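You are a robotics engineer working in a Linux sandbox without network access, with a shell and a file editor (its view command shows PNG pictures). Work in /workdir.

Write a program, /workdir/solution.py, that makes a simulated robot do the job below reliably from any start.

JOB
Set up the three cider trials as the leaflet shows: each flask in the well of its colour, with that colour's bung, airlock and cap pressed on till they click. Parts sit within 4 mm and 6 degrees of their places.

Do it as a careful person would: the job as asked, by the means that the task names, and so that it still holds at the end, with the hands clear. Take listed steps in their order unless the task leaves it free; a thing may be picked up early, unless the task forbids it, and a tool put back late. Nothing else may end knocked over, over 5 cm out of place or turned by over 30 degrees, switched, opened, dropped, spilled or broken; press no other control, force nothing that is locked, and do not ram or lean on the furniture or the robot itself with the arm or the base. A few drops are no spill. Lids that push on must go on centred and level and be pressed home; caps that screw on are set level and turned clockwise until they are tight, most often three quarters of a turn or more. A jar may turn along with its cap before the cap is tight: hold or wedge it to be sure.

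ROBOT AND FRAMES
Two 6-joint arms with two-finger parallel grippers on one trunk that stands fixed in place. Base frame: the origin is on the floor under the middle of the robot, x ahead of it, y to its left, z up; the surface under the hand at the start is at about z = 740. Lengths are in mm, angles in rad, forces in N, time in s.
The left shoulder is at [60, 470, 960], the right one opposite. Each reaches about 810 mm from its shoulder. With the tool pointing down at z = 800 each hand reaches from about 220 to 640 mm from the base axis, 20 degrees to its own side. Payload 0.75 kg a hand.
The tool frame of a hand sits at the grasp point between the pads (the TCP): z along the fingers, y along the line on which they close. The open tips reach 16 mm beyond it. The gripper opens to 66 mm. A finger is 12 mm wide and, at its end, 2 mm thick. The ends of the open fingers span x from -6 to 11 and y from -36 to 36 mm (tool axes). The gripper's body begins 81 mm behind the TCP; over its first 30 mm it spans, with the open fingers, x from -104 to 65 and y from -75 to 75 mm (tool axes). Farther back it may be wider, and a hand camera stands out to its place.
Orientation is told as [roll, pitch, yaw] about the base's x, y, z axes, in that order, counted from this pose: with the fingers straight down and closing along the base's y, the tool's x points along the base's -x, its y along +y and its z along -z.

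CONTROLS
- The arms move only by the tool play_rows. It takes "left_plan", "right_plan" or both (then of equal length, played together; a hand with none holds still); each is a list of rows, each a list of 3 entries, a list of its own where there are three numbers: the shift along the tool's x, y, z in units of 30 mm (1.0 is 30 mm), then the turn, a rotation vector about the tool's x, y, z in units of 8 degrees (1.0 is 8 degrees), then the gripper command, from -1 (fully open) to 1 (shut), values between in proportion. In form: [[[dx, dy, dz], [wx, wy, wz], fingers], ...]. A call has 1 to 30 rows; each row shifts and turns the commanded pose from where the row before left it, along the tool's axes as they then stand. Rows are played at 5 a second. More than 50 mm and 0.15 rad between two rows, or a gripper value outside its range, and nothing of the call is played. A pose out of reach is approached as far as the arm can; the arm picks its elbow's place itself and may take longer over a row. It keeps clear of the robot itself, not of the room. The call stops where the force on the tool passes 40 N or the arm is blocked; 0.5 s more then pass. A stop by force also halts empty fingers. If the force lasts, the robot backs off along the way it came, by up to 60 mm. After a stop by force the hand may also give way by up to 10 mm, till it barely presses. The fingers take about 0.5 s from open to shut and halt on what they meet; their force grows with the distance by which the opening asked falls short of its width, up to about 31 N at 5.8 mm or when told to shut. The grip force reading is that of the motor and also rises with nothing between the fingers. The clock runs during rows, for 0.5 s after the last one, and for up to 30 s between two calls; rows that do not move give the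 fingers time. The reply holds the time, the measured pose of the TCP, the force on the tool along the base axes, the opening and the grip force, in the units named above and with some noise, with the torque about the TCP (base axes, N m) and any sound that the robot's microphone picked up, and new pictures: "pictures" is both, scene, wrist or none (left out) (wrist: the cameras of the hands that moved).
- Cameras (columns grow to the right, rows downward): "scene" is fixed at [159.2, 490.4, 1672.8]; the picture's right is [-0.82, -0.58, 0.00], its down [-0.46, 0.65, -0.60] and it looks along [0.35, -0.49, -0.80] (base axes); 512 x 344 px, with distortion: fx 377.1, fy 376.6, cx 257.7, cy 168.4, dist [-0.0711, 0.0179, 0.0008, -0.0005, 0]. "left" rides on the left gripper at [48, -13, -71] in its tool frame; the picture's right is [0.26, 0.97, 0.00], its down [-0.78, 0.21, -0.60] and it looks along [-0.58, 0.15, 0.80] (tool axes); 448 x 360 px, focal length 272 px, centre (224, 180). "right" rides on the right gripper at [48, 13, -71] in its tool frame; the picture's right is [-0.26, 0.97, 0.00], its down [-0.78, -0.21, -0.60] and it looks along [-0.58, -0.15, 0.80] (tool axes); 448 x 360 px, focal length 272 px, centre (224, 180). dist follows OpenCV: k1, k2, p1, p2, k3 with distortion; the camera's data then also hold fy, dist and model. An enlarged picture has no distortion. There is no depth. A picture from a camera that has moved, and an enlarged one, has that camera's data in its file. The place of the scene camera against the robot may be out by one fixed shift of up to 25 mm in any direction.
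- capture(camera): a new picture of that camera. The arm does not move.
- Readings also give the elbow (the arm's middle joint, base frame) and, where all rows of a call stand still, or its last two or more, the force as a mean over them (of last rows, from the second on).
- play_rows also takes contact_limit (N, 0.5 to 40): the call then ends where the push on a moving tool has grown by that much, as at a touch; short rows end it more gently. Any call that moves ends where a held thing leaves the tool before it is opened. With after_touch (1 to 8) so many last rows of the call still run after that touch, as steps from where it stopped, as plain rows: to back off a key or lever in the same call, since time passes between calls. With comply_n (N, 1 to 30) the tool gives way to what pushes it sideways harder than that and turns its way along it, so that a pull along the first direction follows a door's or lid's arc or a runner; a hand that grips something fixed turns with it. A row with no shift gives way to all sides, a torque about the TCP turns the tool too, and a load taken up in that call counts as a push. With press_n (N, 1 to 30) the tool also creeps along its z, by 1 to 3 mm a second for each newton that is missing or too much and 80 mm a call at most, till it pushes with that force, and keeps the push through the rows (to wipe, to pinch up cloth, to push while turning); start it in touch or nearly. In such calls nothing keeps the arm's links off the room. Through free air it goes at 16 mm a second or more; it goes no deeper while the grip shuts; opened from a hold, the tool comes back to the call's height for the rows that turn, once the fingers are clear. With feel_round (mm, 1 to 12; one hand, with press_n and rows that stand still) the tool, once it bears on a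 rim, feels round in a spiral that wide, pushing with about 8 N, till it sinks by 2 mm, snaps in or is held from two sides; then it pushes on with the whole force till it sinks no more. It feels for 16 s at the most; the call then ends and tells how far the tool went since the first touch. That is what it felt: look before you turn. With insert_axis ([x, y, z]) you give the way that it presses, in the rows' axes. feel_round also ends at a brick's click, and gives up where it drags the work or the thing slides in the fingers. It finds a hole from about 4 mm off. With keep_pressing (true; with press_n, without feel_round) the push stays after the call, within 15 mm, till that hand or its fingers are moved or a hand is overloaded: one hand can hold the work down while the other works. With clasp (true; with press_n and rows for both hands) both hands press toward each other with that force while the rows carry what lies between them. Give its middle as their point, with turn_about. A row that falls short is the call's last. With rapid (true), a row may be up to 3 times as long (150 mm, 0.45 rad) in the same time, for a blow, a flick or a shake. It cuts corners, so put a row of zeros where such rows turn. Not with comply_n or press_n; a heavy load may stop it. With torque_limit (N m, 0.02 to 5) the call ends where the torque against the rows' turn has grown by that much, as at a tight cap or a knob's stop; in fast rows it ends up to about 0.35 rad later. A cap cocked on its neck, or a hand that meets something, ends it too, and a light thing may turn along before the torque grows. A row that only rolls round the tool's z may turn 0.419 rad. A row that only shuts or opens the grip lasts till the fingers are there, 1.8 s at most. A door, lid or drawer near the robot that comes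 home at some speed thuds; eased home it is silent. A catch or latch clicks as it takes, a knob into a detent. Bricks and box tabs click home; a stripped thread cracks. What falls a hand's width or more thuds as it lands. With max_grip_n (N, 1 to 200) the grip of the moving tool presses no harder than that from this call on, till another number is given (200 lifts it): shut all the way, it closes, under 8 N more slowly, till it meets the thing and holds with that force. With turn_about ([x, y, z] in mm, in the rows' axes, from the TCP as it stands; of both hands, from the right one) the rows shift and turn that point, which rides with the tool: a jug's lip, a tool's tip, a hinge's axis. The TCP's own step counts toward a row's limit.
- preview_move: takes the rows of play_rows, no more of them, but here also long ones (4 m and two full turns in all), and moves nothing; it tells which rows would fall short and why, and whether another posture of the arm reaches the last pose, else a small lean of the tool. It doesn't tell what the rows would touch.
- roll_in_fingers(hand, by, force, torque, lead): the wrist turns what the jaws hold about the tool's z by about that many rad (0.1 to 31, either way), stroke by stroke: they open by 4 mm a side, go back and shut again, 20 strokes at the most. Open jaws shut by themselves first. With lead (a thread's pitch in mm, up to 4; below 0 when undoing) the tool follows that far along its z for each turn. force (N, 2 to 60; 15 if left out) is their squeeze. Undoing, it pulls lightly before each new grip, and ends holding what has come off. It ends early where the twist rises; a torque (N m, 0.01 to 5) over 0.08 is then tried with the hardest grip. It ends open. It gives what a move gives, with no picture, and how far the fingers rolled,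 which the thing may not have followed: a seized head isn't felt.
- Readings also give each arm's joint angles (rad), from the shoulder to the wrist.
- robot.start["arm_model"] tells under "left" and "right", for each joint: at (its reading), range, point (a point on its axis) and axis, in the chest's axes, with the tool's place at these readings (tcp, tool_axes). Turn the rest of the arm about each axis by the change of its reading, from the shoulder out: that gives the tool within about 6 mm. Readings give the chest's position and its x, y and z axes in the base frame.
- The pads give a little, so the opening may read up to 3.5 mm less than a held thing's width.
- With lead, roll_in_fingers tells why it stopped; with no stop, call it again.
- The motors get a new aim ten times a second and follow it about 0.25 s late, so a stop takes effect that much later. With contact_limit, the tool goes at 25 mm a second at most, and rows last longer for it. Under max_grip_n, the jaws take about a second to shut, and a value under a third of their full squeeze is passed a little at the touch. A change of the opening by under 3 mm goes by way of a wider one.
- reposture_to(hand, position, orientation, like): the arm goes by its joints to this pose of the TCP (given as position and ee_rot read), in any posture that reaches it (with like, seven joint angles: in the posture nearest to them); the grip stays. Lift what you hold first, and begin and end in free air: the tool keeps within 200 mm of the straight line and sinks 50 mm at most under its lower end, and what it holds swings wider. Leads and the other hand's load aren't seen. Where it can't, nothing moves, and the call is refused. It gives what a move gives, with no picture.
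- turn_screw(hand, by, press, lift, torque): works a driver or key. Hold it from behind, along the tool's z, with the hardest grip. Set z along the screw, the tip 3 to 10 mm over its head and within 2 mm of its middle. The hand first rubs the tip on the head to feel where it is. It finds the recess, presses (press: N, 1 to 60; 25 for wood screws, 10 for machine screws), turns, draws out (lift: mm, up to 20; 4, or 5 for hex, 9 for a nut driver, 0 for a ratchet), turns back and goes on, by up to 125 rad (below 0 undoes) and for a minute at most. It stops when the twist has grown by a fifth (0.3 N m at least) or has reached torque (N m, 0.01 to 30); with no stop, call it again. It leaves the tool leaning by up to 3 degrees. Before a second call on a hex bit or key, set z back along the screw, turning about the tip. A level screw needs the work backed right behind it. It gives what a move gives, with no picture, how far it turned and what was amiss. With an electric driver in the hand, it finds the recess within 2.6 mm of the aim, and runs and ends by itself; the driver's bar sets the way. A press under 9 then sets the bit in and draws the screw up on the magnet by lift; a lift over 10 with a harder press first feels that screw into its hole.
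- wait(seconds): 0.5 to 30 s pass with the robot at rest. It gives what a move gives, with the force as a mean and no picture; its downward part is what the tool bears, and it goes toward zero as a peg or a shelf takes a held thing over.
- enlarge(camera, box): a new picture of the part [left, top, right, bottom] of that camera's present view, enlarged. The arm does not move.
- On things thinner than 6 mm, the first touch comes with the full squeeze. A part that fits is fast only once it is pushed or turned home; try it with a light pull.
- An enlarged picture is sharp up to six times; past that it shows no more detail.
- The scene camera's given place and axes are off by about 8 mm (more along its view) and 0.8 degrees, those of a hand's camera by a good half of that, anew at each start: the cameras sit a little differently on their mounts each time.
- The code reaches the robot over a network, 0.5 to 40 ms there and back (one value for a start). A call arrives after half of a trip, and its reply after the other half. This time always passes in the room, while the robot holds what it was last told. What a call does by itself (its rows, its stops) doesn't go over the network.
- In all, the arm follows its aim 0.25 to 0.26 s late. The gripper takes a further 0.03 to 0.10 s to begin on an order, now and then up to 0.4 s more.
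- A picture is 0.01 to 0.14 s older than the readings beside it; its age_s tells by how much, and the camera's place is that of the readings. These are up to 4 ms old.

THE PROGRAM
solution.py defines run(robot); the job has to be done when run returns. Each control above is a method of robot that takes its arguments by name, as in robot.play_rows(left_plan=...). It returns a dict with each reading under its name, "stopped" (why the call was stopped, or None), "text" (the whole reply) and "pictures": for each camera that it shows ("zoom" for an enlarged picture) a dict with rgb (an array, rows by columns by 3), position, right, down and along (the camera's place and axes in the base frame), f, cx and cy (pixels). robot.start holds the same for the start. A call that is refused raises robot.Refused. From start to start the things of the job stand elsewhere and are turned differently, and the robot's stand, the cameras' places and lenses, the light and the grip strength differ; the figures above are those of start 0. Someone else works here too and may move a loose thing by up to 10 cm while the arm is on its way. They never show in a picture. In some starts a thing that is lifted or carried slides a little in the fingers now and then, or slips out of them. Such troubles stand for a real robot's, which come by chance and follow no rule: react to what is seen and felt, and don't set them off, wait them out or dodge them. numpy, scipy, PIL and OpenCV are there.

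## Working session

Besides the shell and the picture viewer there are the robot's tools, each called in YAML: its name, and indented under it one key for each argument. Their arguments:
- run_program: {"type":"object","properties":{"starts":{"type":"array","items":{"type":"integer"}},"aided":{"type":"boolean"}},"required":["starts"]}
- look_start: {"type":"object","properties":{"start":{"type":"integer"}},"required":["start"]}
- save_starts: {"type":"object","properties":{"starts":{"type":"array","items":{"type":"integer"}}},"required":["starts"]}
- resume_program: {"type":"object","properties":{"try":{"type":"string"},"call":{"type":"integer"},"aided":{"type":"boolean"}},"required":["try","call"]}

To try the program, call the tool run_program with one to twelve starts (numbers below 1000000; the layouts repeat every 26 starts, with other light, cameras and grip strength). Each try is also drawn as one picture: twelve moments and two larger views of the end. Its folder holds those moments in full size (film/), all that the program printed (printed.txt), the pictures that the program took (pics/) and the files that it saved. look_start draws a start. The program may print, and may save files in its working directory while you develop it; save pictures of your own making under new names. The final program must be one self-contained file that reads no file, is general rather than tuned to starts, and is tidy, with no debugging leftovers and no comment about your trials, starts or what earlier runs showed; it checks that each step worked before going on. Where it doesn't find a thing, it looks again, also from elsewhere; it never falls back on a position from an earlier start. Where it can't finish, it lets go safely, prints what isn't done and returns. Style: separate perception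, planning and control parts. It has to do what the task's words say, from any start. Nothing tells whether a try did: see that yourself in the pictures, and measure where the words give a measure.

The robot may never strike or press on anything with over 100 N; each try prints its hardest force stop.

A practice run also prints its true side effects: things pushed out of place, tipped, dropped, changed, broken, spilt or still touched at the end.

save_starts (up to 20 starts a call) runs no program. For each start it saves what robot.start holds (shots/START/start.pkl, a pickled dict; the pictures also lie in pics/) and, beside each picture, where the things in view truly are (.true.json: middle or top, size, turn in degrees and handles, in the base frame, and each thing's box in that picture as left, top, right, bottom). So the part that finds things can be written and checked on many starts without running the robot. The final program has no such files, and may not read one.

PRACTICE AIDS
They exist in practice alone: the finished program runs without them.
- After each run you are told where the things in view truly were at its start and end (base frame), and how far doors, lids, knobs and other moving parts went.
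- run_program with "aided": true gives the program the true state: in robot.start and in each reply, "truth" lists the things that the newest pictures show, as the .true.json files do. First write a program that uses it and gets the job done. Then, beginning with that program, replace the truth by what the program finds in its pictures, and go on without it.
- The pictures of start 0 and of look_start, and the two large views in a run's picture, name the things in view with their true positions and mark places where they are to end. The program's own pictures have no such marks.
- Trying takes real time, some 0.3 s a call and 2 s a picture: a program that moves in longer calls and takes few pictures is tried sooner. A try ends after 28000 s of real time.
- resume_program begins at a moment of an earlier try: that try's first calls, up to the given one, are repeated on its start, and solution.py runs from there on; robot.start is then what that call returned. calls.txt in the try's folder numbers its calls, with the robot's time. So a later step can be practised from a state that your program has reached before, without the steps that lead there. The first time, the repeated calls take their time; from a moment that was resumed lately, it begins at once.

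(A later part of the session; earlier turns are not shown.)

```bash
cd /workdir; cat src/c_world.py
```

```text
class Filter:
    """An iterated Kalman filter over blocks of numbers."""

    def __init__(self):
        self.x, self.cov = np.zeros(0), np.zeros((0, 0))

    def add(self, spread):
        block = np.arange(len(self.x), len(self.x) + len(spread))
        self.x = np.pad(self.x, (0, len(spread)))
        self.cov = np.pad(self.cov, (0, len(spread)))
        self.fade(block, 0.0, spread)
        return block

    def fade(self, block, keep, spread):
        """Keeps that share of what is known of a block and lets the rest start anew."""
        self.x[block] *= keep
        self.cov[block] *= keep
        self.cov[:, block] *= keep
        self.cov[block, block] += (1 - keep ** 2) * np.square(spread)

    def slopes(self, function, active, x):
        value = function(x)
        columns = []
        for index in active:
            moved = x.copy()
            moved[index] += 1e-4
            columns.append((function(moved) - value) / 1e-4)
        return value, np.column_stack(columns)

    def derive(self, block, function, active, spread):
        """Makes a block a function of the active numbers, plus fresh noise."""
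        value, slopes = self.slopes(function, active, self.x)
        step = np.eye(len(self.x))
        step[block] = 0
        step[np.ix_(block, active)] = slopes
        self.x[block] = value
        self.cov = step @ self.cov @ step.T
        self.cov[block, block] += np.square(spread)

    def update(self, residuals, active, gate=np.inf):
        """Takes in whitened residuals unless they contradict what is known by more than the gate."""
        prior = self.cov[np.ix_(active, active)]
        weight = np.linalg.inv(prior)
        change, x = np.zeros(len(active)), self.x.copy()
        for _ in range(3):
            value, slopes = self.slopes(residuals, active, x)
            posterior = np.linalg.inv(weight + slopes.T @ slopes)
            change = posterior @ slopes.T @ (slopes @ change - value)
            x[active] = self.x[active] + change
        if change @ weight @ change > gate:
            return False
        gain = self.cov[:, active] @ weight
        self.x += gain @ change
        self.cov += gain @ (posterior - prior) @ gain.T
        self.cov = (self.cov + self.cov.T) / 2
        return True


@dataclass
class ArmState:
    """What an arm's motors read, and the mass that it carries."""
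    q: np.ndarray
    opening: float
    torques: np.ndarray


class ArmModel:
    """Where a hand and its camera truly are, given the readings and the filter's numbers."""

    DRIFT = np.array([1.3, 1.3, 1.3, 0.25 * DEG, 0.25 * DEG, 0.25 * DEG])

    def __init__(self, kinematics, lens, mount, estimate):
        self.kinematics, self.lens, self.nominal_mount, self.estimate = kinematics, lens, mount, estimate
        self.gains = np.ones(3)
        self.offsets = estimate.add(np.array([0.6, 0.6, 0.8, 2.5, 2.5, 2.5]) * DEG)
        self.flex = estimate.add([1e-5, 0.002, 0.002, 0.012, 0.012, 1e-5])
        self.drift = estimate.add(self.DRIFT)
        self.fingers = estimate.add([1.0, 1.0, 1.0])
        self.mounting = estimate.add([4, 4, 4, 0.4 * DEG, 0.4 * DEG, 0.4 * DEG])
        self.numbers = np.arange(self.offsets[0], self.mounting[-1] + 1)
        self.state = None

    def take(self, state):
        """Takes a new reading; the part of the error that no joint explains fades with travel."""
        if self.state is not None:
            travel = np.abs(state.q - self.state.q).sum() / 1.2
            travel += np.abs(state.torques - self.state.torques).sum() / 8
            self.estimate.fade(self.drift, np.exp(-travel), self.DRIFT)
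        self.state = state

    def tool(self, x=None):
        x, state = self.estimate.x if x is None else x, self.state
        pose = self.kinematics.forward(state.q + x[self.offsets] + x[self.flex] * state.torques)
        drift = x[self.drift]
        return make_pose(transform(pose, x[self.fingers]) + drift[:3], rotation(drift[3:]) @ pose[:3, :3])

    def mount(self, x=None):
        change = (self.estimate.x if x is None else x)[self.mounting]
        return make_pose(self.nominal_mount[:3, 3] + change[:3], rotation(change[3:]) @ self.nominal_mount[:3, :3])

    def camera(self, x=None):
        return self.tool(x) @ self.mount(x)

    def posture(self, tools):
        """True postures for the poses; NaN where the arm should not go."""
        q = self.kinematics.solve(tools)
        return np.where(self.kinematics.allows(q - self.estimate.x[self.offsets])[..., None], q, np.nan)

    def reading_for(self, tool, load):
        """The joint readings with which the hand will truly be at the pose."""
        x = self.estimate.x
        axes = rotation(-x[self.drift][3:]) @ tool[:3, :3]
        q = self.kinematics.solve(make_pose(tool[:3, 3] - x[self.drift][:3] - axes @ x[self.fingers], axes))
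        return q - x[self.offsets] - x[self.flex] * self.kinematics.gravity(q, load)


@dataclass(eq=False)
class Thing:
    """A thing of the job. Its place is None (unknown), "table", "stack" or the hand that holds it."""
    kind: str
    colour: str
    numbers: np.ndarray
    base: np.ndarray = None
    place: str = None
    last_seen: np.ndarray = None
    trust: int = 0
    clicked: bool = False

    @property
    def shape(self):
        return SHAPES[self.kind]

    @property
    def is_fast(self):
        return self.clicked and self.place == "stack"

    def __str__(self):
        return f"{self.colour} {self.kind}"


class World:
    """All that is known of the arms and the things, kept up to date from the pictures."""

    def __init__(self, start):
        self.estimate = Filter()
        self.arms = {}
        for hand in HANDS:
            kinematics = Kinematics(start["arm_model"][hand], np.array(start["chest position"]))
            data = start["pictures"][hand]
            axes = Rotation.from_matrix(np.column_stack([data["right"], data["down"], data["along"]]))
            mount = inverse(read_pose(start, hand)) @ make_pose(data["position"], axes.as_matrix())
            self.arms[hand] = ArmModel(kinematics, Lens(data), mount, self.estimate)
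        names = [(kind, colour) for kind in ("well",) + STACK for colour in COLOURS] + [("stand", "wood")]
        self.things = {name: Thing(*name, self.estimate.add(np.ones(5))) for name in names}
        self.leaflet = None

    # ---- where things are

    def known(self, *kinds):
        return [t for t in self.things.values() if t.place and (not kinds or t.kind in kinds)]

    def held_by(self, hand):
        return next((t for t in self.things.values() if t.place == hand), None)

    def load(self, hand):
        held = self.held_by(hand)
        return held.shape.mass if held else 0.0

    def support(self, thing):
        """The thing on which this one is to sit."""
        return self.things[(("well",) + STACK)[STACK.index(thing.kind)], thing.colour]

    def local_pose(self, thing, x=None):
        return nudged(thing.base, (self.estimate.x if x is None else x)[thing.numbers])

    def pose(self, thing, x=None):
        if thing.is_fast:
            return self.seat(thing, x)
        local = self.local_pose(thing, x)
        return self.arms[thing.place].tool(x) @ local if thing.place in HANDS else local

    def numbers(self, thing):
        """The filter's numbers on which the thing's pose depends."""
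        if thing.is_fast:
            return self.numbers(self.support(thing))
        return np.union1d(thing.numbers, self.arms[thing.place].numbers) if thing.place in HANDS else thing.numbers

    def seat(self, thing, x=None):
        """The pose of the thing when it is home, on its support or where that is to be."""
        below = self.support(thing)
        under = self.pose(below, x) if below.kind == "well" or below.place == "stack" else self.seat(below, x)
        return make_pose(transform(under, UP * SEAT_HEIGHT[thing.kind]), under[:3, :3])

    def off_seat(self, thing):
        return self.pose(thing)[:3, 3] - self.seat(thing)[:3, 3]

    def mark_centre(self, thing):
        return transform(self.pose(thing), thing.shape.marks[-1].mean(axis=0))

    def solids_of(self, thing, pose=None):
        pose = self.pose(thing) if pose is None else pose
        return [solid.at(pose) for solid in thing.shape.body]

    def rack(self):
        wells = [self.pose(well)[:3, 3] for well in self.known("well")]
        if len(wells) < 2:
            return []
        axes = turn_z(azimuth_of(wells[-1] - wells[-2]))
        sides = (-RACK_REACH, RACK_REACH)
        around = box(sides, sides, (-RACK_HEIGHT, -1.5)) @ axes.T
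        return [Solid(np.vstack([well * [1, 1, 0] + (TABLE + RACK_HEIGHT) * UP + around for well in wells]))]

    def furniture(self):
        return self.rack() + ([self.leaflet] if self.leaflet else [])

    def arm_solids(self, hand):
        arm = self.arms[hand]
        return (finger_solids(arm.tool(), arm.state.opening) + [solid.at(arm.tool()) for solid in HAND_BODY]
                + [arm.kinematics.forearm_solid(arm.state.q)])

    def scene_for(self, thing, hand, tool=None):
        """What may hide the thing from a hand's camera."""
        arm = self.arms[hand]
        solids = self.furniture() + self.arm_solids(other(hand))
        solids += finger_solids(arm.tool() if tool is None else tool, arm.state.opening)
        marks = []
        for neighbour in self.known():
            if neighbour is not thing:
                solids += self.solids_of(neighbour)
                if neighbour.colour == thing.colour and neighbour.kind not in ("well", "flask"):
                    marks += [transform(self.pose(neighbour), mark) for mark in neighbour.shape.marks]
        return Scene(solids, marks)

    # ---- changes of place

    def carry_over(self, thing, place, source, active, spread):
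        """Gives the thing the source's pose, and an uncertainty that follows the source's."""
        base = source(self.estimate.x)

        def change(x):
            after = source(x)
            return np.concatenate([after[:3, 3] - base[:3, 3], rotation_vector(inverse(base) @ after)[:2]])

        self.estimate.derive(thing.numbers, change, active, spread)
        thing.place, thing.base = place, base

    def loosen(self, thing, changes):
        """Allows for independent changes of a thing's pose, one in each row."""
        self.estimate.cov[np.ix_(thing.numbers, thing.numbers)] += changes.T @ changes

    def may_have_slid(self, thing, shift, turn):
        """A held thing can slide along the pads and swing about the line between them."""
        swing = turn * np.append(np.cross([0, 1, 0], self.local_pose(thing)[:3, 3]), [0, 1])
        self.loosen(thing, np.vstack([np.diag([shift, 0, shift, 0, 0]), swing]))

    def may_have_shifted(self, colour):
        """A flask has some play in its well."""
        self.loosen(self.things["flask", colour], np.diag([1.0, 1.0, 0, 0.1 * DEG, 0.1 * DEG]))

    def grasped(self, thing, hand):
        """The fingers have shut on the thing: they centre it and set its axis square to them."""
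        arm = self.arms[hand]
        before = inverse(arm.tool()) @ self.pose(thing)
        spin = make_pose(axes=turn_z(np.arctan2(-before[1, 0], before[1, 1])))
        self.carry_over(thing, hand, lambda x: inverse(arm.tool(x)) @ self.pose(thing, x) @ spin,
                        np.union1d(arm.numbers, thing.numbers), [0.7, 10, 0.7, 0.3, 1.5 * DEG])
        self.estimate.update(lambda x: self.local_pose(thing, x)[1, 2:] / [0.6 * DEG, 0.4], thing.numbers)

    def released(self, thing, place):
        """The thing has been let go of where the hand held it, on the table or on its stack."""
        pose = self.pose(thing)
        spin = make_pose(axes=turn_z(np.arctan2(-pose[2, 0], pose[2, 1]) if is_lying(pose) else 0.0))
        self.carry_over(thing, place, lambda x: self.pose(thing, x) @ spin, self.numbers(thing),
                        [2, 2, 3, 3 * DEG, 3 * DEG])
        thing.trust = 2
        if not thing.is_fast:
            height = TABLE + REST_HEIGHT[thing.kind] if place == "table" else self.seat(thing)[2, 3]
            tipping = [2] if is_lying(pose) else [0, 1]
            self.estimate.update(lambda x: np.append(self.pose(thing, x)[2, tipping] / (0.2 * DEG),
                                                     (self.pose(thing, x)[2, 3] - height) / 0.6), thing.numbers)

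    def lost(self, thing):
        thing.last_seen, thing.place, thing.clicked = self.pose(thing)[:3, 3], None, False
        thing.last_seen[2] = TABLE

    # ---- pictures

    @contextlib.contextmanager
    def looking_back(self):
        """Lets the arms be put where they were for earlier pictures, and brings them back after."""
        now = {hand: arm.state for hand, arm in self.arms.items()}
        yield
        self.recall(now)

    def recall(self, states):
        for hand, state in states.items():
            self.arms[hand].take(state)

    def review(self, pictures, things=None):
        with self.looking_back():
            for picture in pictures:
                self.recall(picture.states)
                self.observe(picture, things)

    def calibrate_camera(self, pictures):
        """Finds a camera's colour cast, and its place on the hand from the fingers, which stay dark."""
        first, arm = pictures[0], self.arms[pictures[0].hand]
        arm.gains = white_balance([picture.rgb for picture in pictures])
        darkest = cv2.GaussianBlur(np.max([p.rgb for p in pictures], axis=(0, 3)) / np.float32(255), (0, 0), 0.6)
        before = self.estimate.x.copy(), self.estimate.cov.copy()
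        for reach in (40, 30, 20, 12, 8, 5, 3, 2):
            points, normals, edges = finger_edges(darkest, first, arm.mount(), reach)
            self.estimate.x, self.estimate.cov = before[0].copy(), before[1].copy()
            self.estimate.update(
                lambda x: ((first.project(arm.mount(x), points) - edges) * normals).sum(axis=1) / (0.3 * reach),
                arm.mounting)

    def locate_leaflet(self, pictures):
        shots = []
        with self.looking_back():
            for picture in pictures:
                self.recall(picture.states)
                shots.append((picture, self.arms[picture.hand].camera()))
        self.leaflet = find_leaflet(triangulate(shots))

    def fuse(self, thing, sighting, picture, gate):
        """Takes a sighting into the filter. An outline's errors are far from independent."""
        arm, count = self.arms[picture.hand], len(sighting.points)
        noise = np.hypot(0.5, 0.25 * sighting.scale) * np.sqrt(max(count / 12, 1))
        swelling = np.hypot(0.4, 0.25 * sighting.scale)
        common = 1 - 1 / np.sqrt(1 + count * (swelling / noise) ** 2)
        turn = self.pose(thing)[:3, :3].T @ sighting.pose[:3, :3]
        points = sighting.points @ (shortest_turn(turn[:, 2], UP) @ turn).T

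        def residuals(x):
            pixels = picture.project(arm.camera(x), transform(self.pose(thing, x), points))
            off = ((pixels - sighting.edges) * sighting.normals).sum(axis=1)
            return (off - common * off.mean()) / noise

        return self.estimate.update(residuals, np.union1d(arm.numbers, self.numbers(thing)), gate)

    def spread_in(self, thing, picture):
        """How far the thing may be from where the picture's camera expects it."""
        arm, pose = self.arms[picture.hand], self.pose(thing)
        camera = arm.camera()

        def change(x):
            seen = camera @ inverse(arm.camera(x)) @ self.pose(thing, x)
            return np.concatenate([seen[:3, 3] - pose[:3, 3], rotation_vector(inverse(pose) @ seen)[:2]])

        active = np.union1d(arm.numbers, self.numbers(thing))
        slopes = self.estimate.slopes(change, active, self.estimate.x)[1]
        return np.sqrt(np.diag(slopes @ self.estimate.cov[np.ix_(active, active)] @ slopes.T))

    def share_in_sight(self, thing, hand, tool=None, lens=None):
        """How much of a thing's outline a hand's camera should see."""
        arm = self.arms[hand]
        camera = (arm.tool() if tool is None else tool) @ arm.mount()
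        scene = self.scene_for(thing, hand, tool)
        return outline(thing.kind, self.pose(thing), lens or arm.lens, camera, scene)[2].mean()

    def track(self, thing, picture):
        """The thing's outline near where it should be, or None."""
        spread = 1.5 * self.spread_in(thing, picture) + [1, 1, 1, 0.01, 0.01]
        sighting = fit_outline(thing.kind, thing.colour, self.pose(thing), spread, np.clip(2 * spread[:3].max(), 4, 20),
                               picture, self.arms[picture.hand].camera(), self.scene_for(thing, picture.hand))
        return sighting if sighting and sighting.match > 0.7 and sighting.in_sight > 0.25 else None

    def fits_in(self, thing, pose):
        """Whether a thing could lie there without cutting into anything that is as sure to be there."""
        if thing.kind == "well":
            return on_table(pose[:3, 3])
        skin = transform(pose, thing.shape.skin)
        neighbours = self.known("flask") if thing.kind == "flask" else self.known()
        solids = self.furniture() + [solid for neighbour in neighbours if neighbour is not thing
                                     for solid in self.solids_of(neighbour)]
        return on_table(pose[:3, 3]) and all(solid.distance(skin).min() > -7 for solid in solids)

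    def candidates(self, thing, picture):
        """Sightings, good or poor, of what may be the thing anywhere on the table; the best first."""
        arm = self.arms[picture.hand]
        camera, scene = arm.camera(), self.scene_for(thing, picture.hand)
        mask = picture.masks[thing.colour].copy()
        for mark in scene.same_colour + (
                [solid.corners for solid in self.rack()] if thing.kind == "stand" else []):
            if np.all((mark - camera[:3, 3]) @ camera[:3, 2] > 20):
                corners = picture.project(camera, mark)
                cv2.fillConvexPoly(mask, corners[hull_order(corners)].astype(np.int32), 0)
        guesses = template_guesses if thing.kind in ("well", "stand") else blob_guesses
        doubt = 3 if thing.kind == "well" else 1
        reach = {"flask": 20, "stand": 14, "airlock": 7}.get(thing.kind, 10)
        sightings = []
        for guess in guesses(thing.kind, mask, picture, camera):
            spread = resting_spread(guess, 20, 4 * doubt, 1.5 * DEG * doubt)
            sighting = fit_outline(thing.kind, thing.colour, guess, spread, reach, picture, camera, scene)
            if not sighting or not self.fits_in(thing, sighting.pose):
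                continue
            if thing.kind in ("bung", "cap") and top_has_hole(sighting, picture, camera) is (thing.kind == "cap"):
                continue
            sightings.append(sighting)
        return sorted(sightings, key=lambda sighting: -sighting.score)

    def discover(self, thing, sighting, picture):
        """Takes a thing as resting on the table where it was sighted."""
        if thing.place == "table" and angle_between(sighting.pose[:3, 2], self.pose(thing)[:3, 2]) < 0.3:
            if self.fuse(thing, sighting, picture, gate=25):
                return True
        thing.place, thing.base = "table", resting_pose(thing.kind, sighting.pose[:3, 3], azimuth_of(sighting.pose[:3, 2]))
        height, tilt = (1.0, 2 * DEG) if thing.kind == "airlock" else (0.4, 0.2 * DEG)
        if is_lying(thing.base) != is_lying(sighting.pose):
            thing.base, height = make_pose(sighting.pose[:3, 3]), 5.0
        self.estimate.fade(thing.numbers, 0.0, resting_spread(thing.base, 30, height, tilt))
        if not self.fuse(thing, sighting, picture, gate=40):
            self.lost(thing)
            return False
        thing.trust = 0
        for neighbour in self.known(*STACK[1:]) if thing.kind == "flask" else ():
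            if neighbour.place == "table" and not self.fits_in(neighbour, self.pose(neighbour)):
                self.lost(neighbour)
        return True

    def observe(self, picture, things=None):
        """Updates what the picture shows; tells for each thing if it was seen, missing or out of sight (None)."""
        picture.sort_colours(self.arms[picture.hand].gains)
        things = list(self.things.values()) if things is None else things
        result, doubtful = dict.fromkeys(things), [thing for thing in things if not thing.place]
        for thing in [thing for thing in things if thing.place]:
            expected = self.share_in_sight(thing, picture.hand, lens=picture)
            if expected < 0.3:
                continue
            sighting = self.track(thing, picture)
            if sighting and self.fuse(thing, sighting, picture, gate=40):
                result[thing] = True
            elif expected > 0.6:
                result[thing] = False
                if thing.place == "table":
                    doubtful.append(thing)
        for thing in doubtful:
            found = next((sighting for sighting in self.candidates(thing, picture) if sighting.convincing), None)
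            if found:
                result[thing] = self.discover(thing, found, picture)
        for thing, seen in result.items():
            if seen is not None and thing.place:
                thing.trust = min(thing.trust + (1 if seen else -1), 3)
                if thing.trust <= 0 and thing.place == "table":
                    self.lost(thing)
        return result


def read_pose(reply, hand):
    axes = Rotation.from_euler("xyz", reply[f"{hand}_ee_rot"]).as_matrix() @ FINGERS_DOWN
    return make_pose(reply[f"{hand}_position"], axes)
```

```bash
cd /workdir; cat src/d_planning.py
```

```text
# ======================================================================================
# Planning
# ======================================================================================

ROBOT_BODY = [Solid(box((-300, 185), (-700, 700), (600, 838)))] + [
    Solid(box((-60, 150), (y - 90, y + 90), (800, 1030))) for y in (-470, 470)]
STRAY_FLASK = Solid(revolved([(140, 0), (140, SHAPES["flask"].height)]))
FINGER_GAP = 7.0
TIP_CENTRE = np.array([np.mean(TIP_X), 0, TIP_Z])


class Room:
    """The table and a set of solids to keep clear of."""

    ENOUGH = 60.0

    def __init__(self, solids):
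        self.solids = ROBOT_BODY + solids
        self.lows = np.array([solid.corners.min(axis=0) for solid in self.solids])
        self.highs = np.array([solid.corners.max(axis=0) for solid in self.solids])

    def gap(self, points, enough=ENOUGH):
        """The least distance of the points from the solids, up to what is enough."""
        lows, highs, least = self.lows - enough, self.highs + enough, enough
        for i in np.nonzero(np.all((lows < points.max(axis=0)) & (highs > points.min(axis=0)), axis=1))[0]:
            near = points[np.all((points > lows[i]) & (points < highs[i]), axis=1)]
            least = self.solids[i].distance(near).min(initial=least)
        return least

    def clearance(self, kinematics, q, opening, load=None):
        """How free an arm is; the farther a part is from the fingertips, the more room it asks for."""
        elbow, wrist, _, tool = kinematics.links(q)
        fingers = np.vstack([transform(tool @ frame, FINGER_SKIN) for frame in finger_frames(opening)])
        body = transform(tool, BODY_SKIN)
        gaps = [self.gap(fingers), fingers[:, 2].min() - TABLE + 8,
                self.gap(body) - 4, body[:, 2].min() - TABLE - 4,
                self.gap(np.linspace((elbow + wrist) / 2, wrist, 6), 2 * self.ENOUGH) - FOREARM_RADIUS - 8]
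        if load is not None:
            carried = transform(tool, load)
            gaps += [self.gap(carried), carried[:, 2].min() - TABLE]
        return min(gaps)


@dataclass(eq=False)
class Grip:
    """The tool's pose in a round thing's frame, up to a spin about the thing's axis."""
    pose: np.ndarray
    width: float
    cost: float
    for_pressing: bool


def grips_on(width, floor, overshoot, tilts, for_pressing=True, flips=(0,), cost=0.0):
    """Grips whose fingertips end at the floor's height and reach a little past the axis."""
    grips = []
    for tilt, flip in itertools.product(np.array(tilts) * DEG, flips):
        axes = leaning(0, tilt) @ turn_z(flip * np.pi)
        tip = np.array([overshoot, 0, np.ptp(TIP_X) / 2]) * np.sin(tilt) + UP * floor
        grips.append(Grip(make_pose(tip - axes @ TIP_CENTRE, axes), width, cost, for_pressing))
    return grips


GRIPS = {
    "flask": grips_on(36, 104, 12, range(0, 61, 5)),
    "bung": grips_on(34, 17.5, 7, range(0, 56, 5)),
    "cap": grips_on(39, 3.5, 7, range(0, 56, 5)),
    "airlock": (grips_on(32, 44, 9, range(10, 91, 5), flips=(0, 1))
                + grips_on(32, 58, 9, range(100, 141, 10), False, (0, 1))
                + grips_on(15.6, 17, 4.5, (70, 80, 90), False, (0, 1), cost=1.5)),
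}


@dataclass
class Stance:
    """A hand holding a thing at one place, and how wide it can open there."""
    hand: str
    grip: Grip
    pose: np.ndarray
    tool: np.ndarray
    q: np.ndarray
    opening: float
    cost: float


class Site:
    """A place of a thing, with the best stance there for each hand and grip."""

    LEAST_CLEARANCE, GOOD_CLEARANCE = 2.0, 10.0

    def __init__(self, world, kind, pose, room, pressing=False, side_leans=range(-45, 46, 9), grips=None):
        self.world, self.kind, self.room, self.grips = world, kind, room, grips or GRIPS[kind]
        spins = np.array(side_leans) - 90 if is_lying(pose) else np.arange(0, 360, 7.5)
        self.poses = pose @ make_pose(axes=turn_z(spins * DEG))
        self.tools = self.poses @ np.array([grip.pose for grip in self.grips])[:, None]
        self.rise = 45.0 + (WELL_DEPTH if kind == "flask" else 0)
        self.postures, self.costs, self.stances = {}, {}, {}
        for hand, arm in world.arms.items():
            q, above = arm.posture(self.tools), arm.posture(shifted(self.tools, UP * self.rise))
            cost = arm.kinematics.strain(q, pressing) + 0.5 * np.abs(q - above).max(axis=-1)
            cost += 0.8 * self.tools[..., 2, 1] ** 2 / 0.25 + 0.5 * (1 - self.tools[..., 2, 2] ** 2) * (1 + pressing)
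            cost += np.array([grip.cost if grip.for_pressing or not pressing else np.inf
                              for grip in self.grips])[:, None]
            self.postures[hand], self.costs[hand] = q, np.nan_to_num(cost, nan=np.inf, posinf=np.inf)

    def bounds(self, hand):
        return self.costs[hand].min(axis=1)

    def stance(self, hand, index):
        if (hand, index) not in self.stances:
            best = None
            for spin in np.argsort(self.costs[hand][index]):
                if self.costs[hand][index, spin] >= (best.cost if best else np.inf):
                    break
                stance = self.tried(hand, index, spin)
                if stance and (best is None or stance.cost < best.cost):
                    best = stance
            self.stances[hand, index] = best
        return self.stances[hand, index]

    def tried(self, hand, index, spin):
        arm, grip, tool = self.world.arms[hand], self.grips[index], self.tools[index, spin]
        q = self.postures[hand][index, spin]

        def clearance(opening):
            lowest = min(transform(tool @ frame, FINGER_END)[:, 2].min() for frame in finger_frames(opening))
            least = self.room.clearance(arm.kinematics, q, opening) if lowest > TABLE + 1.5 else -np.inf
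            for height in (20, self.rise) if least > self.LEAST_CLEARANCE else ():
                above = arm.kinematics.solve(shifted(tool, UP * height))
                least = min(least, self.room.clearance(arm.kinematics, above, opening))
            return least

        narrow = grip.width + 2 * FINGER_GAP
        least = clearance(narrow)
        if least < self.LEAST_CLEARANCE:
            return None
        opening = FULL_OPENING if clearance(FULL_OPENING) > min(least, self.GOOD_CLEARANCE) - 0.5 else narrow
        tight = max(self.GOOD_CLEARANCE - least, 0) / (self.GOOD_CLEARANCE - self.LEAST_CLEARANCE)
        cost = self.costs[hand][index, spin] + 2 * tight ** 2
        return Stance(hand, grip, self.poses[spin], tool, q, opening, cost)


@dataclass
class Transfer:
    """One hand takes a thing at one place and brings it to another."""
    take: Stance
    bring: Stance
    final: bool = False

    @property
    def cost(self):
        return self.take.cost + self.bring.cost


def transfer_bounds(source, target):
    return sorted((bound, hand, index) for hand in HANDS
                  for index, bound in enumerate(source.bounds(hand) + target.bounds(hand)))


def best_transfer(source, target, limit=np.inf):
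    best = None
    for bound, hand, index in transfer_bounds(source, target):
        if bound >= (best.cost if best else limit):
            break
        take = source.stance(hand, index)
        bring = take and target.stance(hand, index)
        if bring and take.cost + bring.cost < (best.cost if best else limit):
            best = Transfer(take, bring)
    return best


class Planner:
    """Decides, from the world model alone, how things are taken, where they go and how to look."""

    RELAY_COST = 2.0
    PATH_MARGIN = 24.0

    def __init__(self, world):
        self.world = world

    def room(self, without=(), arm=None):
        """The furniture, the things that no hand holds, and an arm if one is named."""
        solids = self.world.furniture() + (self.world.arm_solids(arm) if arm else [])
        for thing in self.world.known():
            if thing not in without and (thing.place not in HANDS or thing.place == arm):
                solids += self.world.solids_of(thing)
        for flask in (self.world.things["flask", colour] for colour in COLOURS):
            if not flask.place and flask.last_seen is not None:
                solids.append(STRAY_FLASK.at(make_pose(flask.last_seen)))
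        return Room(solids)

    def later_room(self, thing):
        """The room as it may be when the thing's turn has come, with the stacks built that high."""
        solids = self.world.furniture()
        for neighbour in self.world.known("stand", *STACK):
            if neighbour is not thing:
                level = STACK.index(neighbour.kind) if neighbour.kind in STACK else np.inf
                if level <= STACK.index(thing.kind):
                    solids += self.world.solids_of(neighbour, self.world.seat(neighbour))
                if level >= STACK.index(thing.kind) and neighbour.place == "table":
                    solids += self.world.solids_of(neighbour)
        return Room(solids)

    # ---- taking things to their places

    def seat_site(self, thing, room):
        return Site(self.world, thing.kind, self.world.seat(thing), room, pressing=True)

    def free_spots(self, thing, room):
        """Resting poses on the table in front of the rack and beside it, well clear of all else."""
        middle = self.world.pose(self.world.things["well", "green"])[:3, 3]
        azimuths = np.arange(0, 2 * np.pi, 30 * DEG) if thing.kind in LYING_KINDS else [0.0]
        step = 50 if thing.kind in LYING_KINDS else 30
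        for x, y in itertools.product(np.arange(270, middle[0] + 100, step), middle[1] + np.arange(-420, 421, step)):
            for azimuth in azimuths:
                pose = resting_pose(thing.kind, (x, y), azimuth)
                gap = room.gap(transform(pose, thing.shape.skin))
                if gap > 14:
                    yield pose, max(40 - gap, 0) / 26

    def relay(self, thing, source, seat, now, later, limit):
        """The first leg of the best way by a spot on the table, and the cost of both legs."""
        options = []
        for pose, crowding in self.free_spots(thing, Room(now.solids + later.solids)):
            spot = Site(self.world, thing.kind, pose, now, side_leans=[0])
            bound = transfer_bounds(source, spot)[0][0] + transfer_bounds(spot, seat)[0][0] + crowding
            options.append((bound, crowding, pose, spot))
        best = None
        for bound, crowding, pose, spot in sorted(options, key=lambda option: option[0])[:60]:
            if bound >= limit - (0.3 if best else 0):
                break
            first = best_transfer(source, spot, limit - crowding)
            again = first and Site(self.world, thing.kind, pose, later, side_leans=[0])
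            second = first and best_transfer(again, seat, limit - crowding - first.cost)
            if second:
                best, limit = first, first.cost + second.cost + crowding
        return best, limit

    def next_transfer(self, thing):
        """The thing's way to its seat, or to a spot on the table from which that way is better."""
        room = self.room(without=[thing])
        source, seat = Site(self.world, thing.kind, self.world.pose(thing), room), self.seat_site(thing, room)
        direct = best_transfer(source, seat)
        limit = direct.cost - self.RELAY_COST if direct else np.inf
        detour = limit > 1.5 and self.relay(thing, source, seat, room, room, limit)[0]
        if direct and not detour:
            direct.final = True
        return detour or direct

    def early_transfer(self, thing):
        """A move to a better spot for a part that will be hard to take once the stacks stand."""
        now, later = self.room(without=[thing]), self.later_room(thing)
        at_present, then = (Site(self.world, thing.kind, self.world.pose(thing), room) for room in (now, later))
        seat = self.seat_site(thing, later)
        direct = best_transfer(then, seat)
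        limit = direct.cost - self.RELAY_COST if direct else np.inf
        return limit > 1.5 and self.relay(thing, at_present, seat, now, later, limit)[0]

    def stance_with(self, thing, pose, pressing=False):
        """The best stance at the pose for a thing as it is held, or None."""
        hand = thing.place
        grip = Grip(inverse(self.world.local_pose(thing)), self.world.arms[hand].state.opening + 2, 0.0, True)
        site = Site(self.world, thing.kind, pose, self.room(), pressing, range(0, 360, 5), [grip])
        return site.stance(hand, 0)

    def put_away(self, thing):
        """A stance in which a held thing can be left on the table, near to where it is; or None."""
        here = self.world.pose(thing)[:3, 3]
        spots = sorted(self.free_spots(thing, self.room()), key=lambda spot: norm(spot[0][:3, 3] - here) + 200 * spot[1])
        return next(filter(None, (self.stance_with(thing, pose) for pose, _ in spots)), None)

    # ---- paths

    def carried_skin(self, hand):
        held = self.world.held_by(hand)
        return transform(self.world.local_pose(held), held.shape.skin) if held else None

    def lifted(self, hand, q, height):
        """The posture raised to that height, and drawn in as far as it must be."""
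        arm = self.world.arms[hand]
        tool = arm.kinematics.forward(q)
        inward = -turn_z(q[0])[:, 0] * np.arange(0, 200, 20)[:, None]
        postures = arm.posture(shifted(tool, inward + UP * (height - tool[2, 3])))
        return next((p for p in postures if np.abs(p - q).max() < 1.3), None)

    def route(self, hand, goal):
        """Postures to go through by the joints, ending at the goal, or None."""
        arm, room, load = self.world.arms[hand], self.room(arm=other(hand)), self.carried_skin(hand)
        kinematics, held = arm.kinematics, self.world.held_by(hand)
        start = kinematics.solve(arm.tool())

        def clearance(q):
            return room.clearance(kinematics, q, arm.state.opening, load)

        ends = [(kinematics.forward(q)[:3, 3], clearance(q)) for q in (start, goal)]

        @functools.lru_cache(None)
        def passable(a, b):
            a, b = np.array(a), np.array(b)
            for q in np.linspace(a, b, int(kinematics.effort(a, b) / 20) + 2):
                tool = kinematics.forward(q)
                needed = min(self.PATH_MARGIN, *(gap - 2 + 0.2 * norm(tool[:3, 3] - at) for at, gap in ends))
                if clearance(q) < needed:
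                    return False
                if held and held.kind == "flask" and (tool @ self.world.local_pose(held))[2, 2] < np.cos(20 * DEG):
                    return False
            return True

        def ways_up(q):
            z = kinematics.forward(q)[2, 3]
            raised = [self.lifted(hand, q, height) for height in (870, 930, 990, 1050, 1110) if height > z + 25]
            return [[]] + [[p] for p in raised if p is not None]

        middles = [[]] + ways_up((start + goal) / 2)[1:]
        paths = [[start] + a + b + c + [goal] for a, b, c in itertools.product(ways_up(start), middles, ways_up(goal))]
        paths.sort(key=lambda path: sum(kinematics.effort(a, b) + 40 for a, b in zip(path, path[1:])))
        return next((path[1:] for path in paths
                     if all(passable(tuple(a), tuple(b)) for a, b in zip(path, path[1:]))), None)

    def parking(self, hand):
        tool = make_pose([330, 500 * SIDE[hand], 1060], leaning(0, 0))
        return self.world.arms[hand].kinematics.solve(tool)

    def is_clear(self, hand):
        arm = self.world.arms[hand]
        q = arm.kinematics.solve(arm.tool())
        return self.room().clearance(arm.kinematics, q, arm.state.opening, self.carried_skin(hand)) > 16

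    def in_the_way(self, hand, q):
        """Whether the other arm is close to this posture of the hand."""
        kinematics = self.world.arms[hand].kinematics
        points = np.vstack([transform(kinematics.forward(q), hand_skin(FULL_OPENING)),
                            kinematics.forearm_solid(q).corners])
        return min(solid.distance(points).min() for solid in self.world.arm_solids(other(hand))) < 55

    # ---- looking

    def path_to_view(self, hand, things, near=None, across=None, elevations=(15, 75), distance=150):
        """A path to a posture from which the hand's camera sees the things, or None: close to the posture
        near, from about the given distance, and if it can, square to the level direction across."""
        world, arm = self.world, self.world.arms[hand]
        near = arm.state.q if near is None else near
        centre = np.mean([world.mark_centre(thing) for thing in things], axis=0)
        azimuth, tilt, flip, aim, length = (values.ravel() for values in np.meshgrid(
            np.arange(0, 360, 15) * DEG, np.arange(-30, 61, 15) * DEG, (0, np.pi),
            np.array([18, 33, 46]) * DEG, distance * np.array([0.85, 1, 1.3, 1.7, 2.2])))
        axes = turn_z(azimuth) @ turn_y(-tilt) @ FINGERS_DOWN @ turn_z(flip)
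        eye = arm.mount()[:3, 3]
        local = np.column_stack([-np.sin(aim), np.full(len(aim), -eye[1] / 110), np.cos(aim)])
        rays = np.einsum("nij,nj->ni", axes, local)
        tools = make_pose(centre - rays * length[:, None] - axes @ eye, axes)
        postures, elevation = arm.posture(tools), np.arcsin(-rays[:, 2].clip(-1, 1)) / DEG
        cost = 0.3 * np.abs(postures - near) @ [2, 2, 2, 1, 1, 0.7] + 0.3 * arm.kinematics.strain(postures, False)
        cost += 0.7 * length / distance + np.maximum(elevations[0] - elevation, elevation - elevations[1]).clip(0) / 8
        if across is not None:
            cost += 5 * (rays @ across) ** 2
        room, views = self.room(), []
        for i in np.argsort(cost)[:np.isfinite(cost).sum()]:
            if len(views) > 5 and cost[i] > min(views)[0]:
                break
            if room.clearance(arm.kinematics, postures[i], arm.state.opening) < 18:
                continue
            shares = [world.share_in_sight(thing, hand, tools[i]) for thing in things]
            if min(shares) > 0.35 and not self.in_the_way(hand, postures[i]):
                views.append((cost[i] + 5 * sum(max(0.9 - share, 0) for share in shares), i))
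        paths = (self.route(hand, postures[i]) for _, i in sorted(views)[:6])
        return next((path for path in paths if path), None)

    def window(self, hand, points):
        """The part of the camera's view to enlarge for these points, or None if that gains little."""
        arm = self.world.arms[hand]
        pixels = arm.lens.project(arm.camera(), points).clip(0, arm.lens.size)
        half = max((np.ptp(pixels, axis=0) / arm.lens.size).max(), 1 / 6) * arm.lens.size / 2
        if half[0] > 0.35 * arm.lens.size[0]:
            return None
        middle = ((pixels.min(axis=0) + pixels.max(axis=0)) / 2).clip(half, arm.lens.size - half)
        return [int(round(value)) for value in (*(middle - half), *(middle + half))]


class Search:
    """Chooses views of the table by the chance that they show the things that are missing."""

    CELLS = box(np.arange(215, 800, 25), np.arange(-675, 676, 25), (TABLE + 20,))

    def __init__(self, planner, things):
        self.planner, self.world = planner, planner.world
        self.chances = {}
        for thing in things:
            chance = np.ones(len(self.CELLS))
            if thing.base is not None:
                chance += 100 * np.exp(-0.5 * (np.linalg.norm(self.CELLS - thing.last_seen, axis=1) / 90) ** 2)
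            self.chances[thing] = np.outer((0, 1) if thing.kind == "flask" else (1, 0.2), chance / chance.sum())
        self.views = []
        for hand, arm in self.world.arms.items():
            for x, y, z, turn, tilt in itertools.product(
                    range(240, 561, 80), range(-20, 621, 80), (1000, 1060), (-50, -25, 0, 25, 50), (-15, 5, 25)):
                position = np.array([x, y * SIDE[hand], z])
                azimuth = azimuth_of(position - arm.kinematics.shoulder) + turn * DEG
                tool = make_pose(position, leaning(azimuth, tilt * DEG))
                q = arm.posture(tool)
                if arm.kinematics.strain(q, False) < 1.2:
                    self.views.append((hand, q, self.quality(hand, tool, [])))

    def quality(self, hand, tool, solids):
        """How well each cell is seen from above, as small parts need, and from the side, as flasks do."""
        arm = self.world.arms[hand]
        camera = tool @ arm.mount()
        eye = camera[:3, 3]
        seen = arm.lens.contains(arm.lens.project(camera, self.CELLS), 25)
        for solid in finger_solids(tool, FULL_OPENING) + solids:
            seen[seen] = ~solid.hides(eye, self.CELLS[seen], 4)
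        distance = np.linalg.norm(self.CELLS - eye, axis=1)
        steepness = (eye[2] - self.CELLS[:, 2]) / distance
        return seen * np.array([np.clip((620 - distance) / 200, 0, 1) * (steepness > 0.55),
                                np.clip((800 - distance) / 250, 0, 1) * np.clip((0.82 - steepness) / 0.1, 0, 1)])

    def next_view(self, hands):
        """The hand and the posture that promise most, or None when little is left to see."""
        chance = sum(chance for thing, chance in self.chances.items() if not thing.place)
        count = sum(not thing.place for thing in self.chances)

        def promise(hand, q, quality):
            return (chance * quality).sum() / count / (1 + 0.12 * np.abs(q - self.world.arms[hand].state.q).sum())

        room, options = self.planner.room(), []
        for hand, q, _ in sorted((view for view in self.views if view[0] in hands), key=lambda v: -promise(*v))[:40]:
            kinematics = self.world.arms[hand].kinematics
            if room.clearance(kinematics, q, FULL_OPENING) > 25:
                options.append((hand, q, self.quality(hand, kinematics.forward(q), room.solids[len(ROBOT_BODY):])))
        best = max(options, key=lambda option: promise(*option), default=None)
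        if best is None or promise(*best) < 0.004:
            return None
        self.views = [view for view in self.views if view[1] is not best[1]]
        for chance in self.chances.values():
            chance *= 1 - 0.75 * best[2]
        return best[:2]
```

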